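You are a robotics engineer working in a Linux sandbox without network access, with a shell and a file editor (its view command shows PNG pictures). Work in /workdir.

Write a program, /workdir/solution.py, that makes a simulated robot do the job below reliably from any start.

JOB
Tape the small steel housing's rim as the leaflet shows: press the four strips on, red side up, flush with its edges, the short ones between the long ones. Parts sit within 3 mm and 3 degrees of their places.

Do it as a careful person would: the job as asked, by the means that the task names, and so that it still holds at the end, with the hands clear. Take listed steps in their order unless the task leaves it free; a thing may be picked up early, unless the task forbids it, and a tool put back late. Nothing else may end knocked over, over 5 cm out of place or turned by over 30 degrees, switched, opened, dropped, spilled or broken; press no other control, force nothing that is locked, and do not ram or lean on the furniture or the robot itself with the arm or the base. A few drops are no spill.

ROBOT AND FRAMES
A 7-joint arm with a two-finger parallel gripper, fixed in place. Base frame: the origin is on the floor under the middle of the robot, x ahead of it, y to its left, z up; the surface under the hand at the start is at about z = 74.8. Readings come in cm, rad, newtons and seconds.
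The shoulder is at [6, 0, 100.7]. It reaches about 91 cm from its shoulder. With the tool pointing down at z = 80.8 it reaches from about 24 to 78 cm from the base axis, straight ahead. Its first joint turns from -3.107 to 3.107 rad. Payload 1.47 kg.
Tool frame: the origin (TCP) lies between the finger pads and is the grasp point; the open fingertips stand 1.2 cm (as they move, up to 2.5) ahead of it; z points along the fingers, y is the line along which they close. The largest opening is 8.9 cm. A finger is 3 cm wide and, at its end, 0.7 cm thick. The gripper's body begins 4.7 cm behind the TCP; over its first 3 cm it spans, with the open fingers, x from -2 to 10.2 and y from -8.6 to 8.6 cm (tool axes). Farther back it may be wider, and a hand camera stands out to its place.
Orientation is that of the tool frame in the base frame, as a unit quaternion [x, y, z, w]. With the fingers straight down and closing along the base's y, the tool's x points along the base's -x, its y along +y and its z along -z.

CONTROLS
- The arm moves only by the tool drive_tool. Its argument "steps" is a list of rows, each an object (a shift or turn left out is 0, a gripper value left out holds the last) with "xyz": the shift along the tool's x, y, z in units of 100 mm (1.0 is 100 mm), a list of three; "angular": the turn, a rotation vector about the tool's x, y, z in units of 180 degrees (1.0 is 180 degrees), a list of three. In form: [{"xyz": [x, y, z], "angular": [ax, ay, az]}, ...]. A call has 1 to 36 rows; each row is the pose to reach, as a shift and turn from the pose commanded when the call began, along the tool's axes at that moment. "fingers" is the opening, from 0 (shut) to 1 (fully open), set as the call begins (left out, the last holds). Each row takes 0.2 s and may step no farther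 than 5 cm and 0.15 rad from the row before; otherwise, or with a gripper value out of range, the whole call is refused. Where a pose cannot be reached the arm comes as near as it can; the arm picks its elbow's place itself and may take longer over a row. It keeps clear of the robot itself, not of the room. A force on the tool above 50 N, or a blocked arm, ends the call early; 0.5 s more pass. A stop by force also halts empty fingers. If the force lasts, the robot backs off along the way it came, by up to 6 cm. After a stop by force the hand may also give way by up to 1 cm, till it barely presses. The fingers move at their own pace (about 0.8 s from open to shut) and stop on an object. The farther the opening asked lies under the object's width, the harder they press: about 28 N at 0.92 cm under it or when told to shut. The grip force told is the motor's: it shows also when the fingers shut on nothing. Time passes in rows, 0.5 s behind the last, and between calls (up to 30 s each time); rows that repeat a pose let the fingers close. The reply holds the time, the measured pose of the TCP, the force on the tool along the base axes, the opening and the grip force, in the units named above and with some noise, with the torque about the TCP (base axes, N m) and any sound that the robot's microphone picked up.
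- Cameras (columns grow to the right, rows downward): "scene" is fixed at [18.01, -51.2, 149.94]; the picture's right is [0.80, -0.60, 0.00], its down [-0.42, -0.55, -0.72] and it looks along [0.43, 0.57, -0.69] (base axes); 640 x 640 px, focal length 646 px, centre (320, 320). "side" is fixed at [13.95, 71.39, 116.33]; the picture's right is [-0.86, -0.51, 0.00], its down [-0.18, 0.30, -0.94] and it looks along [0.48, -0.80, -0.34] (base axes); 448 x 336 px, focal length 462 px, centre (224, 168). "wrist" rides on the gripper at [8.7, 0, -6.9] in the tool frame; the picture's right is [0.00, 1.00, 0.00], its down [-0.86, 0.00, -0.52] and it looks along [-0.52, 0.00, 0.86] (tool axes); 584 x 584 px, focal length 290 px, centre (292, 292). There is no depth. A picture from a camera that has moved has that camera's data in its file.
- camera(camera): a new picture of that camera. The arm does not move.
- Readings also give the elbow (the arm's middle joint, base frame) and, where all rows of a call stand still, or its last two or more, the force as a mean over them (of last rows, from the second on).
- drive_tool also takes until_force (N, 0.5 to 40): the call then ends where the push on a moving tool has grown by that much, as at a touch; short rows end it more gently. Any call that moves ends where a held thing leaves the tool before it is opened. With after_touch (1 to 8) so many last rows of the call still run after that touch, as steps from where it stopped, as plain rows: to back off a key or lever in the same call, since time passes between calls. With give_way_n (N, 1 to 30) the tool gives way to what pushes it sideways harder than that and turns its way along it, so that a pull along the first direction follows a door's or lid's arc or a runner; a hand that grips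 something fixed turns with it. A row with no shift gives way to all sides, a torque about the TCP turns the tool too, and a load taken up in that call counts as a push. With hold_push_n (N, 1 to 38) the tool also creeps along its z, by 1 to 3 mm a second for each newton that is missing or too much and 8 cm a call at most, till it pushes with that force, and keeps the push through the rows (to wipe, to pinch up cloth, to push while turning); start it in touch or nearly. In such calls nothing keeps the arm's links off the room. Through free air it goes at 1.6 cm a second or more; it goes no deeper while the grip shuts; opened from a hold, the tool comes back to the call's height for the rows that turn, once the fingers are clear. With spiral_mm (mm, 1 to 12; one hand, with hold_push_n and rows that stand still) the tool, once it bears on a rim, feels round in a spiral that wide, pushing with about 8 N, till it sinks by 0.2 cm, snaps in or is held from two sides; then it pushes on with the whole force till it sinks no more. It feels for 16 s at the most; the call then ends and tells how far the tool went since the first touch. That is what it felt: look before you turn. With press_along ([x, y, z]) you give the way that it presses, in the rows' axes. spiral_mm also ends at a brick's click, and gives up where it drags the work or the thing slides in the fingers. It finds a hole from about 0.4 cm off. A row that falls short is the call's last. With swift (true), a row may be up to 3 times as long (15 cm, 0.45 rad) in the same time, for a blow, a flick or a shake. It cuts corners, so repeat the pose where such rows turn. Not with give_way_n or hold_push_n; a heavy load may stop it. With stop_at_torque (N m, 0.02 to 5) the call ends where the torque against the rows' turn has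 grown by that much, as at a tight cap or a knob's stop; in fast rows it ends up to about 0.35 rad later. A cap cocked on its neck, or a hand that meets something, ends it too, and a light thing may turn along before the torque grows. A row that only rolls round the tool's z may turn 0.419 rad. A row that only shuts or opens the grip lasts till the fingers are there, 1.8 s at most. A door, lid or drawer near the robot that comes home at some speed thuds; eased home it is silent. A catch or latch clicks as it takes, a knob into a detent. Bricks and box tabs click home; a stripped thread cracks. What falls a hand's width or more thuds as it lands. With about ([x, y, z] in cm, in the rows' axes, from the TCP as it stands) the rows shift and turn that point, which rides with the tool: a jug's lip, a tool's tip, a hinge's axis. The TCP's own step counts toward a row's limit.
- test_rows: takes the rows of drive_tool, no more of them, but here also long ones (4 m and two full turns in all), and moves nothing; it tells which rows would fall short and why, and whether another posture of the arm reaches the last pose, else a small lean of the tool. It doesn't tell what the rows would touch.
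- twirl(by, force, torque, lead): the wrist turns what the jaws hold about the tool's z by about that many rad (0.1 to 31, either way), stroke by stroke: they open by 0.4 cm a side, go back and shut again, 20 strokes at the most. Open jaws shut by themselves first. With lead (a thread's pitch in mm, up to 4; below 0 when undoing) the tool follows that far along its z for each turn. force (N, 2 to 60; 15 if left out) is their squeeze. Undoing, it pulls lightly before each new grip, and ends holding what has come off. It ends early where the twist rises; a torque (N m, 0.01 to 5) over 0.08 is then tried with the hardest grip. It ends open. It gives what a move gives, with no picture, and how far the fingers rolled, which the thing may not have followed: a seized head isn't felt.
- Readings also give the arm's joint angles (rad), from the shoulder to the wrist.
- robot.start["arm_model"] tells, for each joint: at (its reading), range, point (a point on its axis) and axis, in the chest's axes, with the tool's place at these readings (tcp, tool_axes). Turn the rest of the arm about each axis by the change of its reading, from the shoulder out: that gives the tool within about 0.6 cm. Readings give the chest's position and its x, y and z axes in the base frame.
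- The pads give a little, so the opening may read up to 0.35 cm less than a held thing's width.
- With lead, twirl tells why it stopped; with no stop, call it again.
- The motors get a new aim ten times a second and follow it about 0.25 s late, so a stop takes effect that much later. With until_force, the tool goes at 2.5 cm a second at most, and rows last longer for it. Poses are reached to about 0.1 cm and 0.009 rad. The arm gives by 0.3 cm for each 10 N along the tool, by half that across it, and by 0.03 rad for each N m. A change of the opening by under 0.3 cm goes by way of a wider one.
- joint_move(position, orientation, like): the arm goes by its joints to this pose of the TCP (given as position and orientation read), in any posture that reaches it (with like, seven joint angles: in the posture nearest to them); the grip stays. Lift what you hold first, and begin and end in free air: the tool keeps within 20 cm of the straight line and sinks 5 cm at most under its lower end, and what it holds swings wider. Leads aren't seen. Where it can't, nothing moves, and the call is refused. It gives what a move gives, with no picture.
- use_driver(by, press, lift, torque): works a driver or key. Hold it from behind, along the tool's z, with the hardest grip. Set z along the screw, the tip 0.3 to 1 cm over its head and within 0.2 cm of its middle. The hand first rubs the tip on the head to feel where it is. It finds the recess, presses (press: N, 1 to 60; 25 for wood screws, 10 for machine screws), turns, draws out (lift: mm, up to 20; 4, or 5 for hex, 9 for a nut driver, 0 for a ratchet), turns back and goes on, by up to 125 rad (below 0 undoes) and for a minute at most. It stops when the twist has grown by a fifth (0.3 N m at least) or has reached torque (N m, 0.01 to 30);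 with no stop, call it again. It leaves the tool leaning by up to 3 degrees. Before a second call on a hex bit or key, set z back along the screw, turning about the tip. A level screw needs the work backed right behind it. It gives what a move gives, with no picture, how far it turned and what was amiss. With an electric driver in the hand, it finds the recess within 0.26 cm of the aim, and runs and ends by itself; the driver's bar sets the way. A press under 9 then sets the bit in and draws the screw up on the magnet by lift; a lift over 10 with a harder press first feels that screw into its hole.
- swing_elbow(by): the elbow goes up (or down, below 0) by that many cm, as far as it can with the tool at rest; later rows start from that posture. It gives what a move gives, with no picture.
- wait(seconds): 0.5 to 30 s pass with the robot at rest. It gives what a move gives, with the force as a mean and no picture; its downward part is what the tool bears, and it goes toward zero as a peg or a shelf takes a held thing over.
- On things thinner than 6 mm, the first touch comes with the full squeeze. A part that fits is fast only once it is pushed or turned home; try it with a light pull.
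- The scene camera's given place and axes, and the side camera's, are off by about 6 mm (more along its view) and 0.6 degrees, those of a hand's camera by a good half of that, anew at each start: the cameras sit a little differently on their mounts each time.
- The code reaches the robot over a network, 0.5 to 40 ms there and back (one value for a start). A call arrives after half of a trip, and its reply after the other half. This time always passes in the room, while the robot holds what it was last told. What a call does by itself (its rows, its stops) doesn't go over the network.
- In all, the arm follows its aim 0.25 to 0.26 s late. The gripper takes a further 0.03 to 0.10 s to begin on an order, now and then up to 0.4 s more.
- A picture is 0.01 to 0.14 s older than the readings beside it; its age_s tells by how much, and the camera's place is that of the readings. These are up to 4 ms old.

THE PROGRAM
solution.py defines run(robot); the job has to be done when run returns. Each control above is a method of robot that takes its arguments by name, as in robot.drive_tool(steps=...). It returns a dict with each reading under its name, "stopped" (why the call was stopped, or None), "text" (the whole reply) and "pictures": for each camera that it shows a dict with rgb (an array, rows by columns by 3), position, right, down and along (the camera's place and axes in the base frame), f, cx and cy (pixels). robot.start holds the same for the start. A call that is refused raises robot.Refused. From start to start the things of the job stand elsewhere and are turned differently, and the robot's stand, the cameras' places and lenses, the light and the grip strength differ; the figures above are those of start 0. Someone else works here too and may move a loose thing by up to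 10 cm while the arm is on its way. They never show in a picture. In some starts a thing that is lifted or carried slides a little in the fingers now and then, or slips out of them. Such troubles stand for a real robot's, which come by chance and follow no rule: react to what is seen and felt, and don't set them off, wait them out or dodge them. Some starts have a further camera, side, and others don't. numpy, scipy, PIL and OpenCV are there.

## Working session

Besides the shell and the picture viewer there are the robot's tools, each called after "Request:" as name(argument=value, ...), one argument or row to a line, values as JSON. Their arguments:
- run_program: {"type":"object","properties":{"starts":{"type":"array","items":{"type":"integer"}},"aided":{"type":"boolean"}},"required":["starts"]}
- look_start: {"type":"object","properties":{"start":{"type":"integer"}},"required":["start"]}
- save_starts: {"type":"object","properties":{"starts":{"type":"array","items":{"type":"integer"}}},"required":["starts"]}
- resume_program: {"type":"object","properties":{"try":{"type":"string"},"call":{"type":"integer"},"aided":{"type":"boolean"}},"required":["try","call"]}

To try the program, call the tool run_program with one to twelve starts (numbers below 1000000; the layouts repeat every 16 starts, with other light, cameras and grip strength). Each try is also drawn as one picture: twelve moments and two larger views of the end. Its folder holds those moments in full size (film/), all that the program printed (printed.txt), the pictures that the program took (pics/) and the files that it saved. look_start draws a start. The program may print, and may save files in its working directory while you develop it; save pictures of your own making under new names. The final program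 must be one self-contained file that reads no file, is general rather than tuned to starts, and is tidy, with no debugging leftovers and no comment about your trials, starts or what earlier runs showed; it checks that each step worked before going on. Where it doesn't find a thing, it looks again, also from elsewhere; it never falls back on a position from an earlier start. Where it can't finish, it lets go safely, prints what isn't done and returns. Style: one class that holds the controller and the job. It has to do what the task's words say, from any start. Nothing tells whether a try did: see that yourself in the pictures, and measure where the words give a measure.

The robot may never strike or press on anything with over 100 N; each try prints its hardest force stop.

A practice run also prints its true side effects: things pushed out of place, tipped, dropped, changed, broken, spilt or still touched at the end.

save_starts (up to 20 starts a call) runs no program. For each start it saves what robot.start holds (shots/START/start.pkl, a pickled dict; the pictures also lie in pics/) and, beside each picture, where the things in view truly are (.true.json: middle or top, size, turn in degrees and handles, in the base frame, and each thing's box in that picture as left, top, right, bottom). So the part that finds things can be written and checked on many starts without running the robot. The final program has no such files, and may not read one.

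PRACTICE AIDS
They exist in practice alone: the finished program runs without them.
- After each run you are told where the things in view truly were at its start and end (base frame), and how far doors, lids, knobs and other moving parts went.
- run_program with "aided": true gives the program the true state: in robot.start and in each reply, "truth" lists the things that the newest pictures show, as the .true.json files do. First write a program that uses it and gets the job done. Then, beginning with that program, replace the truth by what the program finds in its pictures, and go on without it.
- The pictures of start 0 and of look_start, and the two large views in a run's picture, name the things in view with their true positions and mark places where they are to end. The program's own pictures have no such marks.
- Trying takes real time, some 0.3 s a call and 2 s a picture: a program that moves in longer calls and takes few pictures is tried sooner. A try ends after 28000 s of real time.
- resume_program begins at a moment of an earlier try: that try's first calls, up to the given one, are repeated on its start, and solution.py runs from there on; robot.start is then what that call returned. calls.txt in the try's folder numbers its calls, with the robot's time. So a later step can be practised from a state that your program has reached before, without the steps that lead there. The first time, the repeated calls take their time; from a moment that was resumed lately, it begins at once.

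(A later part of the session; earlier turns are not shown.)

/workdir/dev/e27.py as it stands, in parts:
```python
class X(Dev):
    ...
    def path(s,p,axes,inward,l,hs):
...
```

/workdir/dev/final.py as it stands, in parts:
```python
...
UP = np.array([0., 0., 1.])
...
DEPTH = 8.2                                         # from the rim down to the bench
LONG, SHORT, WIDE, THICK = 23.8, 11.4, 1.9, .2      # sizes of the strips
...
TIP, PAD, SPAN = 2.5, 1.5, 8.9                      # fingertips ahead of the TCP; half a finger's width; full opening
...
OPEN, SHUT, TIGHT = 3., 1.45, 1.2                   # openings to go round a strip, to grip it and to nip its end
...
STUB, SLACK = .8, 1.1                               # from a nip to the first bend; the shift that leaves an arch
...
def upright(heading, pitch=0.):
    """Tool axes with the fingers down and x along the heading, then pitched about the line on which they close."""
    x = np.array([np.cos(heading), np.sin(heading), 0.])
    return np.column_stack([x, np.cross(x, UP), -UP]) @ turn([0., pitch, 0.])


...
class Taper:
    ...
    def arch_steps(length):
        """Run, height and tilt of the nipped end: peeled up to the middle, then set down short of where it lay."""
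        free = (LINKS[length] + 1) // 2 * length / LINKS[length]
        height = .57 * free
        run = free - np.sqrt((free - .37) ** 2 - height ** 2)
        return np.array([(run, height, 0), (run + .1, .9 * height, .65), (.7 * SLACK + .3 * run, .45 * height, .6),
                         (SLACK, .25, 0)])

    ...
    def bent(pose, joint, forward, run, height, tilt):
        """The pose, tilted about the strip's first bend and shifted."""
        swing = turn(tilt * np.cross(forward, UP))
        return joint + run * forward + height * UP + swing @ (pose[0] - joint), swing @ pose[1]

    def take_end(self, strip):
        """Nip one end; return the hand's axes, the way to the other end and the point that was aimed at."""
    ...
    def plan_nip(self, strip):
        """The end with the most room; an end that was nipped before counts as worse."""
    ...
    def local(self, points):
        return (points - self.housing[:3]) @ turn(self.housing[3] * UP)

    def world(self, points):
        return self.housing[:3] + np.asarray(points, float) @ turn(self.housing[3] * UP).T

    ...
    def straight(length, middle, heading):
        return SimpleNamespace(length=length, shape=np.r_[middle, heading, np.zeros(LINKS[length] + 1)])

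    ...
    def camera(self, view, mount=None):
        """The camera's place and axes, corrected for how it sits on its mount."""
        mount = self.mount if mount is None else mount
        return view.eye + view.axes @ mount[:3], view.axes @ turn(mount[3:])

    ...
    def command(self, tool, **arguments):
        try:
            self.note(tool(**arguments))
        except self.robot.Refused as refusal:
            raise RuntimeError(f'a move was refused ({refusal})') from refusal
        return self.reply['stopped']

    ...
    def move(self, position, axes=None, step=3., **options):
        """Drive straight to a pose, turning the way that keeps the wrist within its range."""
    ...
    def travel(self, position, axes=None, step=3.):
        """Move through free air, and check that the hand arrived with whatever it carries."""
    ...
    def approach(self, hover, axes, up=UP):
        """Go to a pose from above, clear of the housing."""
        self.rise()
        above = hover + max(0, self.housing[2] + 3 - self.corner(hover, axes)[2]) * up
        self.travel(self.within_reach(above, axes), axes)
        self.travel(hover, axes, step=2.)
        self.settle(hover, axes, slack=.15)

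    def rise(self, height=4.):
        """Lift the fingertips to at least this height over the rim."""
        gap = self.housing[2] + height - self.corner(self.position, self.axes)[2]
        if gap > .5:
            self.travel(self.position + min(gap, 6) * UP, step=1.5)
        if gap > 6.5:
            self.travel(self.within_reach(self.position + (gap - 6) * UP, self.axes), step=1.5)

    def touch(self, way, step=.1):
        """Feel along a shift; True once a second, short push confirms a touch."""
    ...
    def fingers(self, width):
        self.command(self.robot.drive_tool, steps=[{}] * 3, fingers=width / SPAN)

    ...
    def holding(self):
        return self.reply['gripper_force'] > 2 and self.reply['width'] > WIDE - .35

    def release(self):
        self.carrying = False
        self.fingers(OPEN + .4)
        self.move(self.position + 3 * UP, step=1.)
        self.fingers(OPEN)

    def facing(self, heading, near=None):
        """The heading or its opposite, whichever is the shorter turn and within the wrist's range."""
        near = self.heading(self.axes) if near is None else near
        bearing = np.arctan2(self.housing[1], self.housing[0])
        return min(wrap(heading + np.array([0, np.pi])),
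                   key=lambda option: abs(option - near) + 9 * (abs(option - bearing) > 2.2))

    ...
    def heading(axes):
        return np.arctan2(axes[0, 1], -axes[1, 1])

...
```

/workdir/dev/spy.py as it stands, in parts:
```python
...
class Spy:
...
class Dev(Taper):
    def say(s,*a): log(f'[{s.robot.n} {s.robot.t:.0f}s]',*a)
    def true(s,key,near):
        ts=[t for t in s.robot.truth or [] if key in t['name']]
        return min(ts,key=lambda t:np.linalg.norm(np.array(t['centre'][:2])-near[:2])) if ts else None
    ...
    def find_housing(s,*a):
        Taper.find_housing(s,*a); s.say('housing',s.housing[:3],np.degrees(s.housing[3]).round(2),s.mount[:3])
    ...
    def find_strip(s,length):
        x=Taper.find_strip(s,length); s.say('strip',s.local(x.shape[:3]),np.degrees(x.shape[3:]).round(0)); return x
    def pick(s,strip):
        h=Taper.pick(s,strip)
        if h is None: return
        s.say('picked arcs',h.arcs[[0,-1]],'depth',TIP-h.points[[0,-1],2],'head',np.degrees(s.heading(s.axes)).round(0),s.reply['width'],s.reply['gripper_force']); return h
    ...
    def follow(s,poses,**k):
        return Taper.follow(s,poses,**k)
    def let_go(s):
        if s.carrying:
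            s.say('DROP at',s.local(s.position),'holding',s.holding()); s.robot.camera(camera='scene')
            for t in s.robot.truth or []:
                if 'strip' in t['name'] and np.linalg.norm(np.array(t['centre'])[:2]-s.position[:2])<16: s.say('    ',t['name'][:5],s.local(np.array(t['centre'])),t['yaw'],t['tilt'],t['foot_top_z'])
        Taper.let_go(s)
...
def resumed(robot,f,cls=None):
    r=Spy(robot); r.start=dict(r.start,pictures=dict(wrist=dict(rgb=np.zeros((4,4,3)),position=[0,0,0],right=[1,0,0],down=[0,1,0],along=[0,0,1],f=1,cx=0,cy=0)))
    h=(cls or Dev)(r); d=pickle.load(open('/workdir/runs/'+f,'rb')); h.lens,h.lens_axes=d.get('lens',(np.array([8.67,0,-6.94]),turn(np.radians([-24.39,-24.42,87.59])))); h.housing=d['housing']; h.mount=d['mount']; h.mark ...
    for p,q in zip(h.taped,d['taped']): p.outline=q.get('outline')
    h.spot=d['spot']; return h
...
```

```bash
cd /workdir; cat > dev/x9.py <<'E'

class W(Dev):
    def now(s):
        s.robot.camera(camera='scene'); return s.true('long',s.spot)
    def state(s,tag):
        t=s.now(); s.say('   ',tag,s.local(s.corner(s.position,s.axes)),s.reply['width'],s.reply.get('mean force'),'c',s.local(np.array(t['centre']))[:2],t['foot_top_z'],t['tilt'])
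    def ease(s,path,way,n=6,limit=1.):
        F=[]
        for k in range(1,len(path),n):
            rows=[(p,s.R0) for p in path[k:k+n]]
            s.follow(rows+rows[-1:]*3)
            for _ in range(8):
                f=np.array(s.reply['mean force']); f=np.hypot(f@way,f[2]); F.append(round(float(f),1))
                if not s.holding(): s.say('    F',F); raise RuntimeError('slipped')
                if f<limit: break
                F.append('w'); s.follow(rows[-1:]*5)
        s.say('    F',*F)
    def trial(s,tilt=0,slack=SLACK,wait=0,low=.25,dz=.06,n=6):
        t=s.now(); s.say('TRIAL',tilt,slack,wait,dz,n)
        if t['foot_top_z'][1]>74.6:
            s.say('not flat'); return
        strip=s.straight(LONG,np.r_[t['centre'][:2],74.17],np.radians(t['yaw'])); strip.face=UP; s.floor=.05-DEPTH
        axes, forward, corner = s.take_end(strip)
        start, nip = (s.position, s.axes), s.corner(s.position, s.axes); s.R0=axes
        steps = s.arch_steps(LONG); steps[-1]=slack,low+2.6*np.sin(max(0,tilt)),tilt
        run, height, _ = steps[0]
        shares = np.linspace(0, 1, int(height / dz))[:, None]
        s.ease(s.position + shares * (height * UP + run * np.sin(np.pi / 2 * shares) * forward),forward,n); s.state('top')
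        s.follow([s.bent(start, nip + STUB * forward, forward, *(before + (after - before) * k / count))
                     for before, after, count in zip(steps, steps[1:], (6, 3, 6)) for k in range(1, count + 1)]); s.state('low')
        s.touch(-1.5 * UP)
        s.command(s.robot.wait,seconds=wait or .5); s.state('down')
        s.release(); s.state('after')
        if s.robot.truth and s.true('long',s.spot)['foot_top_z'][1]>74.6:
            p=start[0]+slack*forward
            s.nip(p,start[1]); s.carrying=True
            s.ease(s.position+np.linspace(0,1,19)[:,None]*(1.2*UP),forward); s.move(start[0]+.2*UP,step=.3); s.touch(-.6*UP); s.release()
def run(robot):
    h=resumed(robot,'072_start102/s_053.pkl',W)
    for v in VARS:
        try: h.trial(**v)
        except RuntimeError as e: h.say('ERR',e); h.let_go()
E
(cat dev/final.py dev/spy.py dev/x9.py; echo "VARS=[dict(tilt=.08)]*6") > solution.py
```

```text
(no output)
```

Request:
resume_program(
  try="072_start102",
  call=53,
  aided=true,
)

```text
start 102: the program ran to its end; ended at 371 s after 164 calls; force stops 0; side effects: none; picture: runs/075_start102/film.png
truly, at the start (base frame, cm): long foam tape strip middle [58.9, 20.1, 77.7], turned -90.0 degrees; long foam tape strip middle [64.9, 18.5, 77.7], turned -90.0 degrees; short foam tape strip middle [58.8, -32.5, 78.1], turned -91.0 degrees; short foam tape strip middle [64.8, -32.9, 78.1], turned -88.0 degrees; small steel housing middle [57.3, -9.7, 78.7], turned -90.0 degrees
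truly, at the end (base frame, cm): long foam tape strip middle [39.5, 0.3, 74.5], turned -90.0 degrees; long foam tape strip middle [64.9, 18.5, 77.7], turned -90.0 degrees; short foam tape strip middle [58.8, -32.5, 78.1], turned -91.0 degrees; short foam tape strip middle [64.8, -32.9, 78.1], turned -88.0 degrees; small steel housing middle [57.3, -9.7, 78.7], turned -90.0 degrees; taping leaflet middle [84.1, 0.9, 87.3], turned -84.0 degrees
```

```bash
cd /workdir; cut -c1-170 runs/075_start102/log.txt
```

```text
[1 0s] TRIAL 0.08 1.1 0 0.06 6
[6 94s]   nip True 1.87 [-19.35 -17.84  -8.13] [0.6, 1.2, -0.4]
[28 145s]     F 0.3 0.8 0.5 0.1 0.2 0.4 0.1 0.1 0.1 0.0 0.1 0.1 0.3 0.1 0.1 0.2 0.2 0.3 0.1 0.1 0.3 0.3
[29 145s]     top [-16.39 -17.76  -0.37] 1.87 [-0.36, -0.03, -0.34] c [ -8.46 -17.94] [74.0, 82.0] 36
[31 148s]     low [-18.17 -17.86  -7.74] 1.85 None c [ -9.36 -17.94] [74.0, 76.6] 35
[35 152s]     down [-18.3  -17.83  -8.12] 1.85 [-0.17, 0.09, 0.24] c [ -9.36 -17.94] [74.0, 76.2] 33
[39 156s]     after [-18.29 -17.84  -5.12] 2.99 [0.35, -0.06, -0.24] c [ -9.36 -17.94] [74.0, 76.2] 33
[46 167s]   nip True 1.89 [-18.3  -17.79  -8.16] [-0.2, 0.1, 0.0]
[49 174s]     F 0.1 0.1 0.1
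[56 183s] TRIAL 0.08 1.1 0 0.06 6
[63 196s]   nip True 1.87 [ -0.69 -18.09  -8.15] [-0.4, -0.2, 0.3]
[92 257s]     F 0.8 0.9 0.9 1.3 w 2.6 w 3.3 w 2.0 w 1.9 w 1.9 w 2.9 w 0.4 0.4 0.1 0.2 0.4 0.2 0.3 0.3 0.3 0.0 0.3 0.4 0.1 0.2 0.1 0.3 0.2 0.4 0.3
[93 257s]     top [ -3.53 -18.03  -0.48] 1.87 [0.14, -0.28, 0.01] c [-11.46 -17.94] [74.0, 82.0] 35
[95 261s]     low [ -1.86 -18.    -7.73] 1.86 None c [-10.66 -17.94] [74.0, 76.5] 36
[99 265s]     down [ -1.83 -18.    -8.1 ] 1.86 [-0.27, 0.57, 0.09] c [-10.66 -17.94] [74.0, 76.2] 35
[103 269s]     after [ -1.89 -18.1   -5.09] 2.95 [-0.3, 0.11, 0.13] c [ -9.96 -17.94] [74.0, 74.2] 0
[104 269s] TRIAL 0.08 1.1 0 0.06 6
[111 281s]   nip True 1.91 [-19.31 -17.87  -8.15] [1.0, 0.5, -0.6]
[134 333s]     F 1.5 w 0.1 0.2 0.4 0.2 0.1 0.1 0.1 0.2 0.2 0.2 0.3 0.1 0.3 0.3 0.1 0.4 0.1 0.2 0.3 0.1 0.0 0.2
[135 333s]     top [-16.51 -17.81  -0.39] 1.91 [0.68, 0.05, 0.18] c [ -8.56 -17.84] [74.0, 82.1] 36
[137 337s]     low [-18.16 -17.84  -7.75] 1.79 None c [ -9.36 -17.84] [74.0, 76.5] 36
[141 340s]     down [-18.21 -17.89  -8.09] 1.79 [0.26, 0.15, -0.07] c [ -9.36 -17.84] [74.0, 76.3] 34
[145 344s]     after [-18.18 -17.93  -5.08] 2.92 [0.18, -0.29, -0.05] c [ -9.36 -17.84] [74.0, 76.3] 34
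[152 356s]   nip True 1.86 [-18.24 -17.87  -8.15] [0.3, -0.1, 0.3]
[155 363s]     F 0.2 0.1 0.1
[162 371s] TRIAL 0.08 1.1 0 0.06 6
[162 371s] not flat
[163 371s] TRIAL 0.08 1.1 0 0.06 6
[163 371s] not flat
[164 371s] TRIAL 0.08 1.1 0 0.06 6
[164 371s] not flat
```

```bash
cd /workdir; cat > dev/x9.py <<'E'

class W(Dev):
    def now(s):
        s.robot.camera(camera='scene'); return s.true('long',s.spot)
    def state(s,tag):
        t=s.now(); s.say('   ',tag,s.local(s.corner(s.position,s.axes)),s.reply['width'],'c',s.local(np.array(t['centre']))[:2],t['foot_top_z'],t['tilt'])
    def ease(s,path,way,n=6,limit=1.):
        F=[]
        for k in range(1,len(path),n):
            rows=[(p,s.R0) for p in path[k:k+n]]
            s.follow(rows+rows[-1:]*3)
            for _ in range(8):
                f=np.array(s.reply['mean force']); f=np.hypot(f@way,f[2]); F.append(round(float(f),1))
                if not s.holding(): s.say('    F',F); raise RuntimeError('slipped')
                if f<limit: break
                F.append('w'); s.follow(rows[-1:]*5)
        s.say('    F',*F)
    def seek(s):
        s.hints[LONG]=[(s.spot,s.housing[3],31.)]
        return s.find_strip(LONG)
    def trial(s,links=4,tilt=0,slack=SLACK,wait=.5,dz=.08,n=8,push=0):
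        t=s.now(); s.say('TRIAL',links,tilt,slack,wait,dz,n,push); s.spot=np.array(t['centre'])
        strip=s.straight(LONG,np.r_[t['centre'][:2],74.17],np.radians(t['yaw'])); strip.face=UP; s.floor=.05-DEPTH
        axes, forward, corner = s.take_end(strip)
        start, nip = (s.position, s.axes), s.corner(s.position, s.axes); s.R0=axes
        free=(links-1)*3.4; height=.7*free; run=free-np.sqrt((.97*free)**2-height**2)
        steps=np.array([(run, height, 0), (run -.3, .9 * height, .65), (.7 * slack + .3 * run, .45 * height, .6),(slack, .25+2.6*np.sin(max(0,tilt)), max(tilt,0))])
        shares = np.linspace(0, 1, int(height / dz))[:, None]
        s.ease(s.position + shares * (height * UP + run * forward),forward,n)
        rows=[s.bent(start, nip + STUB * forward, forward, *(before + (after - before) * k / count))
                     for before, after, count in zip(steps, steps[1:], (6, 3, 6)) for k in range(1, count + 1)]
        if tilt<0: rows+=[s.bent(start, nip + STUB * forward, forward,slack,.25,tilt*k/5) for k in range(1,6)]
        s.follow(rows); s.state('low')
        if tilt<0: s.move(rows[-1][0]-.3*UP,rows[-1][1],step=.1)
        else: s.touch(-1.5 * UP)
        if push: s.command(s.robot.drive_tool,steps=[{}]*int(5*wait),hold_push_n=push)
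        else: s.command(s.robot.wait,seconds=wait)
        s.state('down')
        s.release(); s.state('after')
        if s.true('long',s.spot)['foot_top_z'][1]>74.6:
            strip=s.seek(); s.say('RESULT ok',links,tilt,wait,push)
            if s.pick(strip) is None: raise LookupError('no grip')
            s.rise(4); s.travel(s.world([-12,-18,4+TIP]),upright(s.facing(s.housing[3]))); s.travel(s.world([-12,-18,-8+TIP+.3])); s.release()
        else: s.say('RESULT flat',links,tilt,wait,push)
def run(robot):
    h=W(Spy(robot)); h.fingers(OPEN); h.find_housing(); h.spot=h.world([-12,-18,-8])
    h.pick(h.find_strip(LONG)); h.rise(14)
    h.travel(h.world([-12,-18,14+TIP]),upright(h.heading(h.axes)))
    h.travel(h.world([-12,-18,-8+TIP+.3])); h.release()
    for v in VARS:
        try: h.trial(**v)
        except RuntimeError as e: h.say('RESULT ERR',e); h.let_go()
E
(cat dev/final.py dev/spy.py dev/x9.py; echo "VARS=[dict(links=5,tilt=-.4,wait=2.),dict(tilt=.1,wait=3.,push=4.)]*3") > solution.py
```

```text
(no output)
```

Request:
run_program(
  starts=[102,106,107],
  aided=true,
)

```text
start 102: the program crashed; ended at 314 s after 170 calls; force stops 0; side effects: none; picture: runs/076_start102/film.png
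truly, at the start (base frame, cm): long foam tape strip middle [58.9, 20.1, 77.7], turned -90.0 degrees; long foam tape strip middle [64.9, 18.5, 77.7], turned -90.0 degrees; short foam tape strip middle [58.8, -32.5, 78.1], turned -91.0 degrees; short foam tape strip middle [64.8, -32.9, 78.1], turned -88.0 degrees; small steel housing middle [57.3, -9.7, 78.7], turned -90.0 degrees
truly, at the end (base frame, cm): long foam tape strip middle [39.1, 0.3, 74.1], turned -87.0 degrees; long foam tape strip middle [64.9, 18.5, 77.7], turned -90.0 degrees; short foam tape strip middle [58.8, -32.5, 78.1], turned -91.0 degrees; short foam tape strip middle [64.8, -32.9, 78.1], turned -88.0 degrees; small steel housing middle [57.3, -9.7, 78.7], turned -90.0 degrees; taping leaflet middle [84.1, 0.9, 87.3], turned -84.0 degrees
Traceback (most recent call last):
  File "solution.py", line 1293, in run
    try: h.trial(**v)
         ~~~~~~~^^^^^
  File "solution.py", line 1271, in trial
    s.ease(s.position + shares * (height * UP + run * forward),forward,n)
    ~~~~~~^^^^^^^^^^^^^^^^^^^^^^^^^^^^^^^^^^^^^^^^^^^^^^^^^^^^^^^^^^^^^^^
  File "solution.py", line 1255, in ease
    f=np.array(s.reply['mean force']); f=np.hypot(f@way,f[2]); F.append(round(float(f),1))
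               ~~~~~~~^^^^^^^^^^^^^^
KeyError: 'mean force'

start 106: the program crashed; ended at 275 s after 159 calls; force stops 0; side effects: none; picture: runs/076_start106/film.png
truly, at the start (base frame, cm): long foam tape strip middle [63.9, 30.1, 77.7], turned -90.0 degrees; long foam tape strip middle [69.9, 28.5, 77.7], turned -90.0 degrees; short foam tape strip middle [63.8, -22.5, 78.1], turned -91.0 degrees; short foam tape strip middle [69.8, -22.9, 78.1], turned -88.0 degrees; small steel housing middle [62.3, 0.3, 78.7], turned -90.0 degrees
truly, at the end (base frame, cm): long foam tape strip middle [44.3, 9.5, 74.1], turned -88.0 degrees; long foam tape strip middle [69.9, 28.5, 77.7], turned -90.0 degrees; short foam tape strip middle [63.8, -22.5, 78.1], turned -91.0 degrees; short foam tape strip middle [69.8, -22.9, 78.1], turned -88.0 degrees; small steel housing middle [62.3, 0.3, 78.7], turned -90.0 degrees
Traceback (most recent call last):
  File "solution.py", line 1293, in run
    try: h.trial(**v)
         ~~~~~~~^^^^^
  File "solution.py", line 1271, in trial
    s.ease(s.position + shares * (height * UP + run * forward),forward,n)
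    ~~~~~~^^^^^^^^^^^^^^^^^^^^^^^^^^^^^^^^^^^^^^^^^^^^^^^^^^^^^^^^^^^^^^^
  File "solution.py", line 1255, in ease
    f=np.array(s.reply['mean force']); f=np.hypot(f@way,f[2]); F.append(round(float(f),1))
               ~~~~~~~^^^^^^^^^^^^^^
KeyError: 'mean force'

start 107: the program ran to its end; ended at 650 s after 348 calls; force stops 0; side effects: none; picture: runs/076_start107/film.png
truly, at the start (base frame, cm): long foam tape strip middle [58.9, 30.1, 77.7], turned -90.0 degrees; long foam tape strip middle [64.9, 28.5, 77.7], turned -90.0 degrees; short foam tape strip middle [58.8, -22.5, 78.1], turned -91.0 degrees; short foam tape strip middle [64.8, -22.9, 78.1], turned -88.0 degrees; small steel housing middle [57.3, 0.3, 78.7], turned -90.0 degrees
truly, at the end (base frame, cm): long foam tape strip middle [39.4, 12.7, 74.2], turned -90.0 degrees; long foam tape strip middle [64.9, 28.5, 77.7], turned -90.0 degrees; short foam tape strip middle [58.8, -22.5, 78.1], turned -91.0 degrees; short foam tape strip middle [64.8, -22.9, 78.1], turned -88.0 degrees; small steel housing middle [57.3, 0.3, 78.7], turned -90.0 degrees
```

```bash
cd /workdir; for r in runs/076*; do echo == $r; tail -n +5 $r/log.txt | grep -v "find at\|peel\|nip True" | cut -c1-130; done
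```

```text
== runs/076_start102
[47 80s] TRIAL 5 -0.4 1.1 2.0 0.08 8 0
[85 156s]     F 6.8 w 11.2 w 12.3 w 12.8 w 12.2 w 13.7 w 12.8 w 14.4 w 11.1 w 11.3 w 9.6 w 6.8 w 5.8 w 5.0 w 5.1 w 3.0 w 0.3 0.3 0
   !! 86 157.2 stopped in row 5: the held thing left the tool; the commanded pose is  [39.4, 7.15, 85.09]
[87 157s]     low [-18.04 -17.87   0.25] 1.55 c [ -9.99 -18.01] [74.0, 74.3] 1
[92 178s]     down [-18.21 -17.94  -7.99] 1.17 c [-10.09 -18.01] [74.0, 74.2] 0
[96 182s]     after [-18.22 -17.94  -4.93] 2.95 c [-10.09 -18.01] [74.0, 74.2] 0
[96 182s] RESULT flat 5 -0.4 2.0 0
[97 182s] TRIAL 4 0.1 1.1 3.0 0.08 8 4.0
[132 252s]     F 4.8 w 9.8 w 11.6 w 13.5 w 14.2 w 15.7 w 16.4 w 16.4 w 14.6 w 14.6 w 12.9 w 11.4 w 11.3 w 8.7 w 6.2 w 5.3 w 2.6 w 
[134 255s]     low [ -1.82 -18.05  -7.74] 1.86 c [-10.49 -18.01] [74.0, 76.2] 27
[138 261s]     down [ -1.84 -18.07  -8.1 ] 1.84 c [-10.49 -18.01] [74.0, 76.0] 28
[142 266s]     after [ -1.81 -18.1   -5.23] 2.95 c [-10.09 -18.01] [74.0, 74.4] 1
[142 266s] RESULT flat 4 0.1 3.0 4.0
[143 266s] TRIAL 5 -0.4 1.1 2.0 0.08 8 0
   !! 170 313.6 stopped in row 9: the held thing left the tool; the commanded pose is  [39.71, 9.22, 79.54]
== runs/076_start106
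[46 80s] TRIAL 5 -0.4 1.1 2.0 0.08 8 0
[84 155s]     F 0.9 1.7 w 3.5 w 3.8 w 4.7 w 5.9 w 6.1 w 7.9 w 9.7 w 9.1 w 9.1 w 8.0 w 6.7 w 6.1 w 3.6 w 3.4 w 1.9 w 0.9 0.1 0.3 0.
[86 160s]     low [-18.3  -18.17  -7.44] 1.8 c [ -8.99 -18.3 ] [74.0, 75.6] 1
[89 164s]     down [-18.29 -18.11  -7.9 ] 1.83 c [ -8.99 -18.3 ] [74.0, 75.2] 0
[93 169s]     after [-18.26 -18.02  -4.95] 2.95 c [ -9.19 -18.3 ] [74.0, 74.3] 0
[93 169s] RESULT flat 5 -0.4 2.0 0
[94 169s] TRIAL 4 0.1 1.1 3.0 0.08 8 4.0
   !! 124 219.2 stopped in row 5: the held thing left the tool; the commanded pose is  [44.66, 0.38, 79.13]
[124 219s]     F [4.0, 'w', 6.8, 'w', 11.2, 'w', 14.4, 'w', 17.5, 'w', 20.1, 'w', 20.9, 'w', 21.7, 'w', 24.9, 'w', 25.0, 'w', 25.5
[124 219s] RESULT ERR slipped
[124 219s] DROP at [ -0.07 -17.65  -3.06] holding False
[125 219s]      long  [ -9.29 -18.    -8.09] -88.0 0 [74.0, 74.2]
[129 223s] TRIAL 5 -0.4 1.1 2.0 0.08 8 0
   !! 159 275.4 stopped in row 6: the held thing left the tool; the commanded pose is  [43.94, 17.97, 80.46]
== runs/076_start107
[46 79s] TRIAL 5 -0.4 1.1 2.0 0.08 8 0
[81 152s]     F 0.7 1.8 w 2.1 w 3.6 w 5.1 w 6.2 w 7.3 w 7.6 w 9.0 w 6.5 w 3.0 w 1.2 w 2.1 w 1.3 w 0.1 0.3 0.2 0.3 0.4 0.3 0.1 0.2 
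[83 156s]     low [-18.22 -17.85  -7.56] 1.77 c [ -9.26 -17.92] [74.0, 76.0] 32
[86 161s]     down [-18.23 -17.79  -7.87] 1.77 c [ -9.26 -17.92] [74.0, 76.0] 32
[90 165s]     after [-18.17 -17.7   -4.97] 3.05 c [ -9.76 -17.92] [74.0, 74.2] 0
[90 165s] RESULT flat 5 -0.4 2.0 0
[91 165s] TRIAL 4 0.1 1.1 3.0 0.08 8 4.0
[124 230s]     F 4.7 w 9.7 w 13.6 w 18.5 w 18.6 w 19.5 w 18.2 w 17.6 w 15.7 w 12.8 w 13.4 w 11.4 w 6.7 w 4.0 w 1.8 w 0.9 0.2 0.2 0
[126 234s]     low [ -1.38 -18.05  -7.67] 1.84 c [-10.26 -17.92] [74.0, 76.4] 28
[130 241s]     down [ -1.51 -18.03  -8.11] 1.83 c [-10.26 -17.92] [74.0, 76.0] 30
[134 245s]     after [ -1.45 -18.06  -5.2 ] 2.97 c [-10.26 -17.92] [74.0, 76.0] 31
[142 254s] strip [-10.03 -17.91  -7.09] [ 89.   0.  -0.  32.  -0. -31.   1.   0.   0.]
[142 254s] RESULT ok 4 0.1 3.0 4.0
[150 284s] picked arcs [-1.6  1.8] depth [1.91 0.21] head 89.0 1.91 14.2
[157 292s] TRIAL 5 -0.4 1.1 2.0 0.08 8 0
   !! 186 342.8 stopped in row 11: the held thing left the tool; the commanded pose is [39.61, 20.85, 79.69]
[186 343s]     F [4.6, 'w', 7.1, 'w', 11.7, 'w', 13.8, 'w', 14.2, 'w', 14.6, 'w', 14.6, 'w', 15.1, 'w', 16.0, 'w', 15.6, 'w', 14.1
[186 343s] RESULT ERR slipped
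[186 343s] DROP at [-20.51 -17.71  -2.5 ] holding False
[187 343s]      long  [-11.16 -17.82  -8.09] -92.0 0 [74.0, 74.3]
[191 347s] TRIAL 4 0.1 1.1 3.0 0.08 8 4.0
[223 412s]     F 5.9 w 10.8 w 13.5 w 12.4 w 14.8 w 16.2 w 17.4 w 17.1 w 15.9 w 12.8 w 9.7 w 9.0 w 9.3 w 5.7 w 3.1 w 1.0 0.3 0.2 0.
   !! 224 413.9 stopped in row 5: the held thing left the tool; the commanded pose is  [39.16, 3.63, 82.81]
[225 414s]     low [ -2.12 -18.18  -2.05] 1.17 c [-11.26 -17.82] [74.0, 74.2] 0
[228 421s]     down [ -2.46 -18.11  -6.02] 1.17 c [-11.26 -17.82] [74.0, 74.2] 0
[232 426s]     after [ -2.42 -18.1   -3.06] 2.96 c [-11.26 -17.82] [74.0, 74.2] 0
[232 426s] RESULT flat 4 0.1 3.0 4.0
[233 426s] TRIAL 5 -0.4 1.1 2.0 0.08 8 0
[274 508s]     F 5.9 w 8.9 w 11.8 w 16.5 w 16.5 w 17.2 w 18.1 w 18.0 w 17.2 w 16.5 w 16.8 w 16.8 w 13.9 w 13.8 w 12.1 w 10.8 w 6.4
   !! 275 510.1 stopped in row 11: the held thing left the tool; the commanded pose is [40.04, 20.67, 79.92]
[276 510s]     low [-20.89 -17.26  -5.13] 1.13 c [-11.26 -17.82] [74.0, 74.2] 0
[279 520s]     down [-19.54 -17.6   -7.81] 1.13 c [-11.26 -17.82] [74.0, 74.2] 0
[283 524s]     after [-19.57 -17.67  -4.87] 2.99 c [-11.26 -17.82] [74.0, 74.2] 0
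[283 524s] RESULT flat 5 -0.4 2.0 0
[284 524s] TRIAL 4 0.1 1.1 3.0 0.08 8 4.0
[316 589s]     F 4.9 w 9.4 w 14.4 w 17.4 w 18.7 w 21.5 w 20.8 w 22.5 w 23.2 w 24.4 w 18.6 w 12.9 w 7.5 w 2.9 w 0.5 0.8 0.3 0.1 0.4
[318 592s]     low [ -3.1  -18.19  -7.74] 1.88 c [-12.06 -17.92] [74.0, 75.7] 9
[322 599s]     down [ -3.18 -18.16  -8.18] 1.88 c [-12.06 -17.92] [74.0, 75.4] 18
[326 604s]     after [ -3.21 -18.14  -5.27] 2.96 c [-12.06 -17.92] [74.0, 75.4] 19
[334 612s] strip [-12.01 -17.86  -7.29] [ 88.   0.   1.  20.   0. -19.  -2.   0.  -0.]
[334 612s] RESULT ok 4 0.1 3.0 4.0
[342 642s] picked arcs [-2.   1.1] depth [1.42 0.52] head 88.0 1.88 13.7
```

```bash
cd /workdir; cat > dev/x9.py <<'E'

LIMIT=1500
class W(Dev):
    def now(s):
        s.robot.camera(camera='scene'); return s.true('long',s.spot)
    def ease(s,path,way,n=8,limit=1.):
        F=[]
        for k in range(1,len(path),n):
            rows=[(p,s.R0) for p in path[k:k+n]]
            s.follow(rows+rows[-1:]*3)
            for _ in range(4):
                if not s.holding(): s.say('    F',*F); raise RuntimeError('slipped')
                f=np.array(s.reply.get('mean force',s.reply['force'])); f=np.hypot(f@way,f[2]); F.append(round(float(f),1))
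                if f<limit: break
                F.append('w'); s.command(s.robot.wait,seconds=1.5)
        if len(F)>4: s.say('    F',*F)
    def trial(s,tilt=0,slack=SLACK,wait=0,dz=.06,push=0):
        t=s.now(); s.spot=np.array(t['centre']); full=t['foot_top_z'][1]<75.2
        if full:
            strip=s.straight(LONG,np.r_[t['centre'][:2],74.17],np.radians(t['yaw'])); strip.face=UP; s.floor=.05-DEPTH
            axes, forward, corner = s.take_end(strip)
            start, nip = (s.position, s.axes), s.corner(s.position, s.axes); s.R0=axes
            steps = s.arch_steps(LONG); steps[-1]=slack,.25+2.6*np.sin(max(0,tilt)),tilt
            run, height, _ = steps[0]
            shares = np.linspace(0, 1, int(height / dz))[:, None]
            s.ease(s.position + shares * (height * UP + run * np.sin(np.pi / 2 * shares) * forward),forward)
            s.follow([s.bent(start, nip + STUB * forward, forward, *(before + (after - before) * k / count))
                         for before, after, count in zip(steps, steps[1:], (6, 3, 6)) for k in range(1, count + 1)])
            s.keep=start,nip,forward
        else:
            start,nip,forward=s.keep
            if not s.nip(start[0]+slack*forward,s.R0): raise RuntimeError('no catch')
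            s.carrying=True
            s.ease(s.position+np.linspace(0,1,17)[:,None]*(1.2*UP),forward)
            s.move(*s.bent(start, nip + STUB * forward, forward,slack,.25+2.6*np.sin(max(0,tilt)),tilt),step=.4)
        if not s.holding(): raise RuntimeError('lost in arch')
        s.touch(-1.5 * UP)
        if push: s.command(s.robot.drive_tool,steps=[{}]*int(5*wait),hold_push_n=push)
        elif wait: s.command(s.robot.wait,seconds=wait)
        a=s.now(); info=s.local(s.corner(s.position,s.axes))[2].round(2),s.reply['width'],s.reply['force'][2]
        s.release(); b=s.now()
        s.say('RESULT',('OK  ' if b['foot_top_z'][1]>75.2 else 'flat') if a['foot_top_z'][1]>75.2 else 'noarch',tilt,wait,push,'full' if full else 'part',*info,a['foot_top_z'][1],b['foot_top_z'][1])
def run(robot):
    h=W(Spy(robot)); h.fingers(OPEN); h.find_housing(); h.spot=h.world([-12,-18,-8])
    h.pick(h.find_strip(LONG)); h.rise(14)
    h.travel(h.world([-12,-18,14+TIP]),upright(h.heading(h.axes)))
    h.travel(h.world([-12,-18,-8+TIP+.3])); h.release()
    rng=np.random.default_rng(int(abs(h.mount[0])*1e5))
    for k in range(ROUNDS):
      for i in rng.permutation(len(VARS)):
        try: h.trial(**VARS[i])
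        except RuntimeError as e: h.say('RESULT ERR',e); h.let_go()
E
(cat dev/final.py dev/spy.py dev/x9.py; echo "ROUNDS=3;VARS=[{},dict(tilt=.08,wait=10.),dict(tilt=.03,wait=3.,push=15.),dict(tilt=.2,wait=2.)]") > solution.py
```

```text
(no output)
```

Request:
run_program(
  starts=[102,106,107,109],
  aided=true,
)

```text
start 102: the program ran to its end; ended at 920 s after 453 calls; force stops 0; side effects: none; picture: runs/077_start102/film.png
truly, at the start (base frame, cm): long foam tape strip middle [58.9, 20.1, 77.7], turned -90.0 degrees; long foam tape strip middle [64.9, 18.5, 77.7], turned -90.0 degrees; short foam tape strip middle [58.8, -32.5, 78.1], turned -91.0 degrees; short foam tape strip middle [64.8, -32.9, 78.1], turned -88.0 degrees; small steel housing middle [57.3, -9.7, 78.7], turned -90.0 degrees
truly, at the end (base frame, cm): long foam tape strip middle [39.3, 0.6, 74.3], turned -90.0 degrees; long foam tape strip middle [64.9, 18.5, 77.7], turned -90.0 degrees; short foam tape strip middle [58.8, -32.5, 78.1], turned -91.0 degrees; short foam tape strip middle [64.8, -32.9, 78.1], turned -88.0 degrees; small steel housing middle [57.3, -9.7, 78.7], turned -90.0 degrees

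start 106: the program ran to its end; ended at 1017 s after 511 calls; force stops 0; side effects: none; picture: runs/077_start106/film.png
truly, at the start (base frame, cm): long foam tape strip middle [63.9, 30.1, 77.7], turned -90.0 degrees; long foam tape strip middle [69.9, 28.5, 77.7], turned -90.0 degrees; short foam tape strip middle [63.8, -22.5, 78.1], turned -91.0 degrees; short foam tape strip middle [69.8, -22.9, 78.1], turned -88.0 degrees; small steel housing middle [62.3, 0.3, 78.7], turned -90.0 degrees
truly, at the end (base frame, cm): long foam tape strip middle [44.7, 10.9, 75.1], turned -87.0 degrees; long foam tape strip middle [69.9, 28.5, 77.7], turned -90.0 degrees; short foam tape strip middle [63.8, -22.5, 78.1], turned -91.0 degrees; short foam tape strip middle [69.8, -22.9, 78.1], turned -88.0 degrees; small steel housing middle [62.3, 0.3, 78.7], turned -90.0 degrees

start 107: the program ran to its end; ended at 779 s after 391 calls; force stops 0; side effects: none; picture: runs/077_start107/film.png
truly, at the start (base frame, cm): long foam tape strip middle [58.9, 30.1, 77.7], turned -90.0 degrees; long foam tape strip middle [64.9, 28.5, 77.7], turned -90.0 degrees; short foam tape strip middle [58.8, -22.5, 78.1], turned -91.0 degrees; short foam tape strip middle [64.8, -22.9, 78.1], turned -88.0 degrees; small steel housing middle [57.3, 0.3, 78.7], turned -90.0 degrees
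truly, at the end (base frame, cm): long foam tape strip middle [39.3, 11.9, 74.1], turned -89.0 degrees; long foam tape strip middle [64.9, 28.5, 77.7], turned -90.0 degrees; short foam tape strip middle [58.8, -22.5, 78.1], turned -91.0 degrees; short foam tape strip middle [64.8, -22.9, 78.1], turned -88.0 degrees; small steel housing middle [57.3, 0.3, 78.7], turned -90.0 degrees; taping leaflet middle [84.3, -0.8, 87.3], turned -97.0 degrees

start 109: the program ran to its end; ended at 848 s after 421 calls; force stops 0; side effects: none; picture: runs/077_start109/film.png
truly, at the start (base frame, cm): long foam tape strip middle [58.9, 30.1, 77.7], turned -90.0 degrees; long foam tape strip middle [64.9, 28.5, 77.7], turned -90.0 degrees; short foam tape strip middle [58.8, -22.5, 78.1], turned -91.0 degrees; short foam tape strip middle [64.8, -22.9, 78.1], turned -88.0 degrees; small steel housing middle [57.3, 0.3, 78.7], turned -90.0 degrees
truly, at the end (base frame, cm): long foam tape strip middle [38.9, 10.8, 74.5], turned -90.0 degrees; long foam tape strip middle [64.9, 28.5, 77.7], turned -90.0 degrees; short foam tape strip middle [58.8, -22.5, 78.1], turned -91.0 degrees; short foam tape strip middle [64.8, -22.9, 78.1], turned -88.0 degrees; small steel housing middle [57.3, 0.3, 78.7], turned -90.0 degrees
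```

```bash
cd /workdir; for r in runs/077*; do echo == $r; tail -n +5 $r/log.txt | grep "RESULT\| F " | cut -c1-130; done
```

```text
== runs/077_start102
[91 173s]     F 1.1 w 0.3 1.1 w 1.0 w 1.0 w 0.7 1.9 w 1.8 w 1.8 w 1.6 w 2.0 w 1.9 w 1.6 w 1.7 w 2.1 w 2.1 w 2.0 w 1.7 w 2.4 w 2.4 
[91 173s] RESULT ERR slipped
[137 262s]     F 1.1 w 1.3 w 1.2 w 1.1 w 0.9 2.0 w 1.8 w 1.6 w 1.5 w 4.0 w 2.4 w 1.9 w 2.1 w 2.6 w 2.8 w 2.5 w 2.4 w 5.5 w 5.2 w 4
[137 262s] RESULT ERR slipped
[165 323s]     F 1.3 w 0.3 0.2 0.1 0.2 0.1 0.2 0.2 0.2 0.4 0.4 0.0 0.2 0.1 0.4 0.1 0.2
[166 327s] RESULT ERR lost in arch
[194 387s]     F 1.0 0.3 0.1 0.2 0.5 0.3 0.1 0.1 0.1 0.1 0.3 0.1 0.4 0.1 0.2 0.4
[195 392s] RESULT ERR lost in arch
[227 460s]     F 0.7 1.5 w 1.4 w 1.4 w 1.6 w 0.8 0.1 0.2 0.1 0.1 0.3 0.1 0.2 0.2 0.1 0.1 0.3 0.3 0.2
[235 470s] RESULT OK   0 0 0 full -8.08 1.85 0.5 76.2 76.2
[254 506s] RESULT OK   0.08 10.0 0 part -8.12 1.87 -0.6 76.3 76.3
[273 535s] RESULT flat 0.03 3.0 15.0 part -8.17 1.87 15.8 76.3 74.4
[298 594s]     F 1.7 w 0.3 0.0 0.3 0.2 0.3 0.2 0.3 0.4 0.4 0.2 0.5 0.2 0.2 0.1 0.2 0.1
[307 606s] RESULT noarch 0.2 2.0 0 full -7.94 1.18 0.6 74.2 74.2
[335 671s]     F 2.8 w 2.9 w 3.1 w 2.9 w 0.2 0.2 0.2 0.1 0.3 0.2 0.2 0.1 0.2 0.3 0.3 0.1 0.2 0.2 0.2
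[344 691s] RESULT flat 0.08 10.0 0 full -8.12 1.87 -0.3 76.3 74.2
[378 768s]     F 1.3 w 0.6 1.3 w 1.0 2.0 w 1.9 w 1.7 w 1.6 w 2.9 w 2.5 w 2.5 w 2.2 w 0.3 0.1 0.3 0.4 0.2 0.2 0.2 0.2 0.1 0.1 0.4 0
[386 778s] RESULT flat 0 0 0 full -8.09 1.85 0.8 76.4 74.4
[410 834s]     F 0.3 0.2 0.3 0.2 0.1 0.2 0.2 0.3 0.3 0.2 0.2 0.2 0.6 0.1 0.3 0.4
[419 847s] RESULT noarch 0.2 2.0 0 full -7.98 1.17 0.8 75.1 75.1
[444 904s]     F 0.1 0.2 0.1 0.2 0.3 0.4 0.3 0.2 0.3 0.3 0.1 0.1 0.0 0.2 0.3 0.1
[453 920s] RESULT flat 0.03 3.0 15.0 full -8.17 1.86 13.7 76.0 74.5
== runs/077_start106
[74 141s]     F 1.6 w 0.3 1.0 w 0.5 0.3 0.1 0.1 0.1 0.1 0.1 0.1 0.2 0.3 0.2 0.2 0.1 0.2 0.2
[82 151s] RESULT flat 0 0 0 full -8.05 1.7 0.2 75.9 74.3
[107 207s]     F 0.2 0.4 0.1 0.3 0.2 0.2 0.1 0.6 0.2 0.1 0.1 0.0 0.4 0.0 0.1 0.2
[116 221s] RESULT flat 0.03 3.0 15.0 full -8.13 1.87 15.1 75.5 74.4
[141 278s]     F 0.2 0.3 0.2 0.2 0.2 0.1 0.2 0.2 0.1 0.1 0.1 0.3 0.1 0.4 0.2 0.2
[150 292s] RESULT noarch 0.2 2.0 0 full -7.96 1.14 2.7 74.2 74.2
[175 349s]     F 1.7 w 0.3 0.2 0.9 0.3 0.2 0.3 0.3 0.2 0.1 0.3 0.2 0.4 0.4 0.1 0.1 0.3
[184 370s] RESULT OK   0.08 10.0 0 full -8.08 1.84 0.0 76.3 76.3
[202 395s] RESULT flat 0 0 0 part -8.16 1.88 0.3 76.3 74.4
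[252 496s]     F 0.5 1.4 w 1.2 w 1.2 w 0.9 1.8 w 1.4 w 1.5 w 1.1 w 2.6 w 2.9 w 2.9 w 2.9 w 3.2 w 3.1 w 2.9 w 2.9 w 4.5 w 4.0 w 4.0
[252 496s] RESULT ERR slipped
[281 557s]     F 1.8 w 0.1 0.2 0.0 0.1 0.3 0.1 0.1 0.5 0.2 0.0 0.1 0.4 0.1 0.2 0.3 0.2
[282 561s] RESULT ERR lost in arch
[335 666s]     F 2.7 w 2.5 w 2.7 w 2.6 w 1.6 w 1.0 w 0.8 2.5 w 2.7 w 2.8 w 2.9 w 3.3 w 2.8 w 3.0 w 2.8 w 3.2 w 3.2 w 3.4 w 3.4 w 4
[335 666s] RESULT ERR slipped
[381 757s]     F 1.3 w 0.3 0.9 3.2 w 3.1 w 3.0 w 2.9 w 3.9 w 4.0 w 3.8 w 3.8 w 3.1 w 3.0 w 3.0 w 2.8 w 3.7 w 3.8 w 3.4 w 3.4 w 6.0
[381 757s] RESULT ERR slipped
[412 823s]     F 2.3 w 2.8 w 2.4 w 2.7 w 0.3 0.1 0.3 0.2 0.1 0.2 0.2 0.4 0.3 0.1 0.3 0.4 0.4 0.2 0.2
[421 837s] RESULT flat 0.03 3.0 15.0 full -8.15 1.87 14.9 76.2 74.2
[475 948s]     F 2.9 w 2.7 w 2.6 w 2.8 w 2.6 w 2.6 w 2.4 w 2.5 w 3.9 w 3.7 w 3.9 w 3.7 w 4.1 w 3.7 w 3.8 w 3.6 w 2.9 w 2.9 w 2.8 w
[475 948s] RESULT ERR slipped
[503 1008s]     F 1.8 w 0.4 0.4 0.2 0.2 0.4 0.3 0.1 0.4 0.1 0.3 0.2 0.1 0.3 0.2 0.4 0.2
[511 1018s] RESULT OK   0 0 0 full -8.06 1.81 1.4 76.2 76.2
== runs/077_start107
[70 136s]     F 2.2 w 0.8 0.1 0.2 0.2 0.2 0.3 0.4 0.3 0.2 0.2 0.4 0.1 0.4 0.3 0.4 0.3
[79 151s] RESULT flat 0.03 3.0 15.0 full -8.17 1.89 13.7 76.2 74.4
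[103 208s]     F 0.7 0.4 0.2 0.1 0.1 0.1 0.0 0.3 0.3 0.3 0.4 0.2 0.2 0.2 0.4 0.2
[111 218s] RESULT noarch 0 0 0 full -8.13 1.84 -0.3 74.2 74.2
[137 278s]     F 1.1 w 0.3 0.6 0.2 0.2 0.4 0.3 0.2 0.3 0.2 0.1 0.4 0.4 0.1 0.2 0.1 0.2
[146 299s] RESULT flat 0.08 10.0 0 full -8.12 1.87 0.1 76.2 74.4
[170 356s]     F 0.9 0.4 0.3 0.3 0.2 0.3 0.2 0.1 0.3 0.3 0.4 0.0 0.3 0.1 0.1 0.1
[179 369s] RESULT noarch 0.2 2.0 0 full -7.98 1.2 1.7 75.1 74.4
[205 428s]     F 2.1 w 0.2 0.5 0.3 0.4 0.2 0.3 0.1 0.2 0.0 0.0 0.2 0.2 0.2 0.0 0.0 0.2
[214 441s] RESULT noarch 0.2 2.0 0 full -7.9 1.89 0.3 74.5 74.2
[240 500s]     F 1.7 w 0.3 0.5 0.1 0.1 0.1 0.2 0.2 0.2 0.1 0.2 0.3 0.1 0.1 0.4 0.1 0.2
[249 522s] RESULT noarch 0.08 10.0 0 full -8.11 1.83 0.3 74.2 74.2
[274 580s]     F 1.5 w 0.4 0.3 0.2 0.1 0.4 0.2 0.0 0.4 0.2 0.3 0.2 0.2 0.1 0.2 0.1 0.2
[283 595s] RESULT flat 0.03 3.0 15.0 full -8.2 1.9 14.2 76.0 74.4
[307 651s]     F 0.4 0.2 0.1 0.3 0.2 0.1 0.4 0.3 0.3 0.1 0.0 0.2 0.1 0.2 0.3 0.1
[315 661s] RESULT OK   0 0 0 full -8.13 1.87 0.2 76.3 75.9
[333 686s] RESULT OK   0 0 0 part -8.2 1.88 -0.1 75.9 75.9
[352 715s] RESULT OK   0.03 3.0 15.0 part -8.19 1.89 14.6 75.9 75.9
[372 751s] RESULT OK   0.08 10.0 0 part -8.1 1.91 -0.6 76.0 76.0
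[391 779s] RESULT flat 0.2 2.0 0 part -7.87 1.87 -0.3 76.3 74.2
== runs/077_start109
[71 136s]     F 0.8 0.3 0.3 0.1 0.4 0.2 0.2 0.2 0.3 0.1 0.3 0.2 0.2 0.3 0.0 0.3
[80 151s] RESULT noarch 0.03 3.0 15.0 full -8.15 1.87 13.1 74.2 74.2
[105 210s]     F 2.1 w 0.3 0.9 0.9 0.1 0.3 0.2 0.3 0.4 0.4 0.1 0.4 0.3 0.3 0.3 0.1 0.2
[114 231s] RESULT flat 0.08 10.0 0 full -8.03 1.83 -0.5 76.2 74.4
[139 288s]     F 0.9 0.3 0.2 0.4 0.1 0.3 0.1 0.1 0.2 0.2 0.4 0.2 0.2 0.1 0.4 0.2
[148 302s] RESULT flat 0.2 2.0 0 full -7.83 1.86 -0.5 76.3 74.2
[174 361s]     F 2.0 w 0.6 0.6 0.3 0.1 0.1 0.3 0.1 0.1 0.2 0.2 0.2 0.2 0.2 0.4 0.3 0.3
[182 372s] RESULT noarch 0 0 0 full -8.1 1.84 -0.2 74.4 74.4
[211 437s]     F 2.1 w 2.0 w 1.9 w 2.2 w 0.2 0.1 0.0 0.1 0.2 0.2 0.2 0.3 0.2 0.1 0.3 0.3 0.3 0.3 0.1
[220 452s] RESULT noarch 0.03 3.0 15.0 full -8.13 1.86 14.3 74.7 74.3
[246 511s]     F 1.6 w 0.4 0.2 0.2 0.3 0.3 0.2 0.2 0.1 0.4 0.2 0.1 0.1 0.2 0.4 0.3 0.2
[255 525s] RESULT noarch 0.2 2.0 0 full -7.85 1.87 -0.6 75.0 74.3
[280 582s]     F 0.1 0.4 0.3 0.2 0.2 0.0 0.4 0.1 0.2 0.2 0.2 0.1 0.1 0.3 0.3 0.2
[289 603s] RESULT OK   0.08 10.0 0 full -7.94 1.86 -0.9 75.4 75.3
[308 629s] RESULT noarch 0 0 0 part -8.14 1.88 0.5 74.8 74.8
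[333 687s]     F 0.1 0.3 0.2 0.1 0.2 0.1 0.1 0.2 0.1 0.3 0.3 0.3 0.1 0.2 0.1 0.3
[342 708s] RESULT OK   0.08 10.0 0 full -8.03 1.89 0.4 76.4 76.4
[354 729s]     F 0.2 1.9 w 1.2 w 0.2
[363 741s] RESULT noarch 0.03 3.0 15.0 part -8.17 1.92 13.4 74.4 74.2
[389 801s]     F 1.2 w 0.2 0.9 0.3 0.3 0.4 0.2 0.2 0.1 0.2 0.4 0.5 0.0 0.0 0.1 0.0 0.1
[398 814s] RESULT flat 0.2 2.0 0 full -7.74 1.88 0.2 76.5 75.2
[413 840s]     F 0.8 3.0 w 2.8 w 2.8 w 2.2 w
[421 848s] RESULT noarch 0 0 0 part -8.15 1.91 -0.3 75.1 75.1
```

```bash
cd /workdir; python - <<'E'
s=open('dev/x9.py').read()
s=s.replace("def trial(s,tilt=0,slack=SLACK,wait=0,dz=.06,push=0):","def trial(s,tilt=0,slack=SLACK,wait=0,dz=.06,push=0,hover=None,anchor=0):")
s=s.replace("""            axes, forward, corner = s.take_end(strip)
""","""            if anchor:
                _,A,fw=s.plan_nip(strip); A=upright(s.heading(A)); spot=strip.shape[:3]+10.2*fw+TIP*UP
                s.fingers(.5); s.approach(spot+1.2*UP,A); s.move(spot+.1*UP,A,step=.4)
                s.command(s.robot.drive_tool,steps=[{}]*4,hold_push_n=anchor,give_way_n=2.); s.travel(s.position+1.6*UP); s.fingers(OPEN)
            axes, forward, corner = s.take_end(strip)
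""")
s=s.replace("""        s.touch(-1.5 * UP)
""","""        if hover is None: s.touch(-1.5 * UP)
        else: s.move(*s.bent(start, nip + STUB * forward, forward,slack,hover,tilt),step=.2)
""")
s=s.replace("tilt,wait,push,'full'","tilt,hover,anchor,'full'").replace("a['foot_top_z'][1],b['foot_top_z'][1])","a['foot_top_z'][1],b['foot_top_z'][1],'shift',*[round((np.array(x['centre'])-t['centre'])@forward,1) for x in (a,b)])")
s=s.replace("for _ in range(4):\n                if not s.holding()","for _ in range(1):\n                if not s.holding()").replace("                F.append('w'); s.command(s.robot.wait,seconds=1.5)\n","")
open('dev/x9.py','w').write(s)
E
(cat dev/final.py dev/spy.py dev/x9.py; echo "ROUNDS=3;VARS=[dict(hover=.12,anchor=6.),dict(hover=.3,anchor=6.),dict(hover=.6,anchor=6.),dict(hover=.3,tilt=-.2,anchor=6.)]") > solution.py
```

```text
(no output)
```

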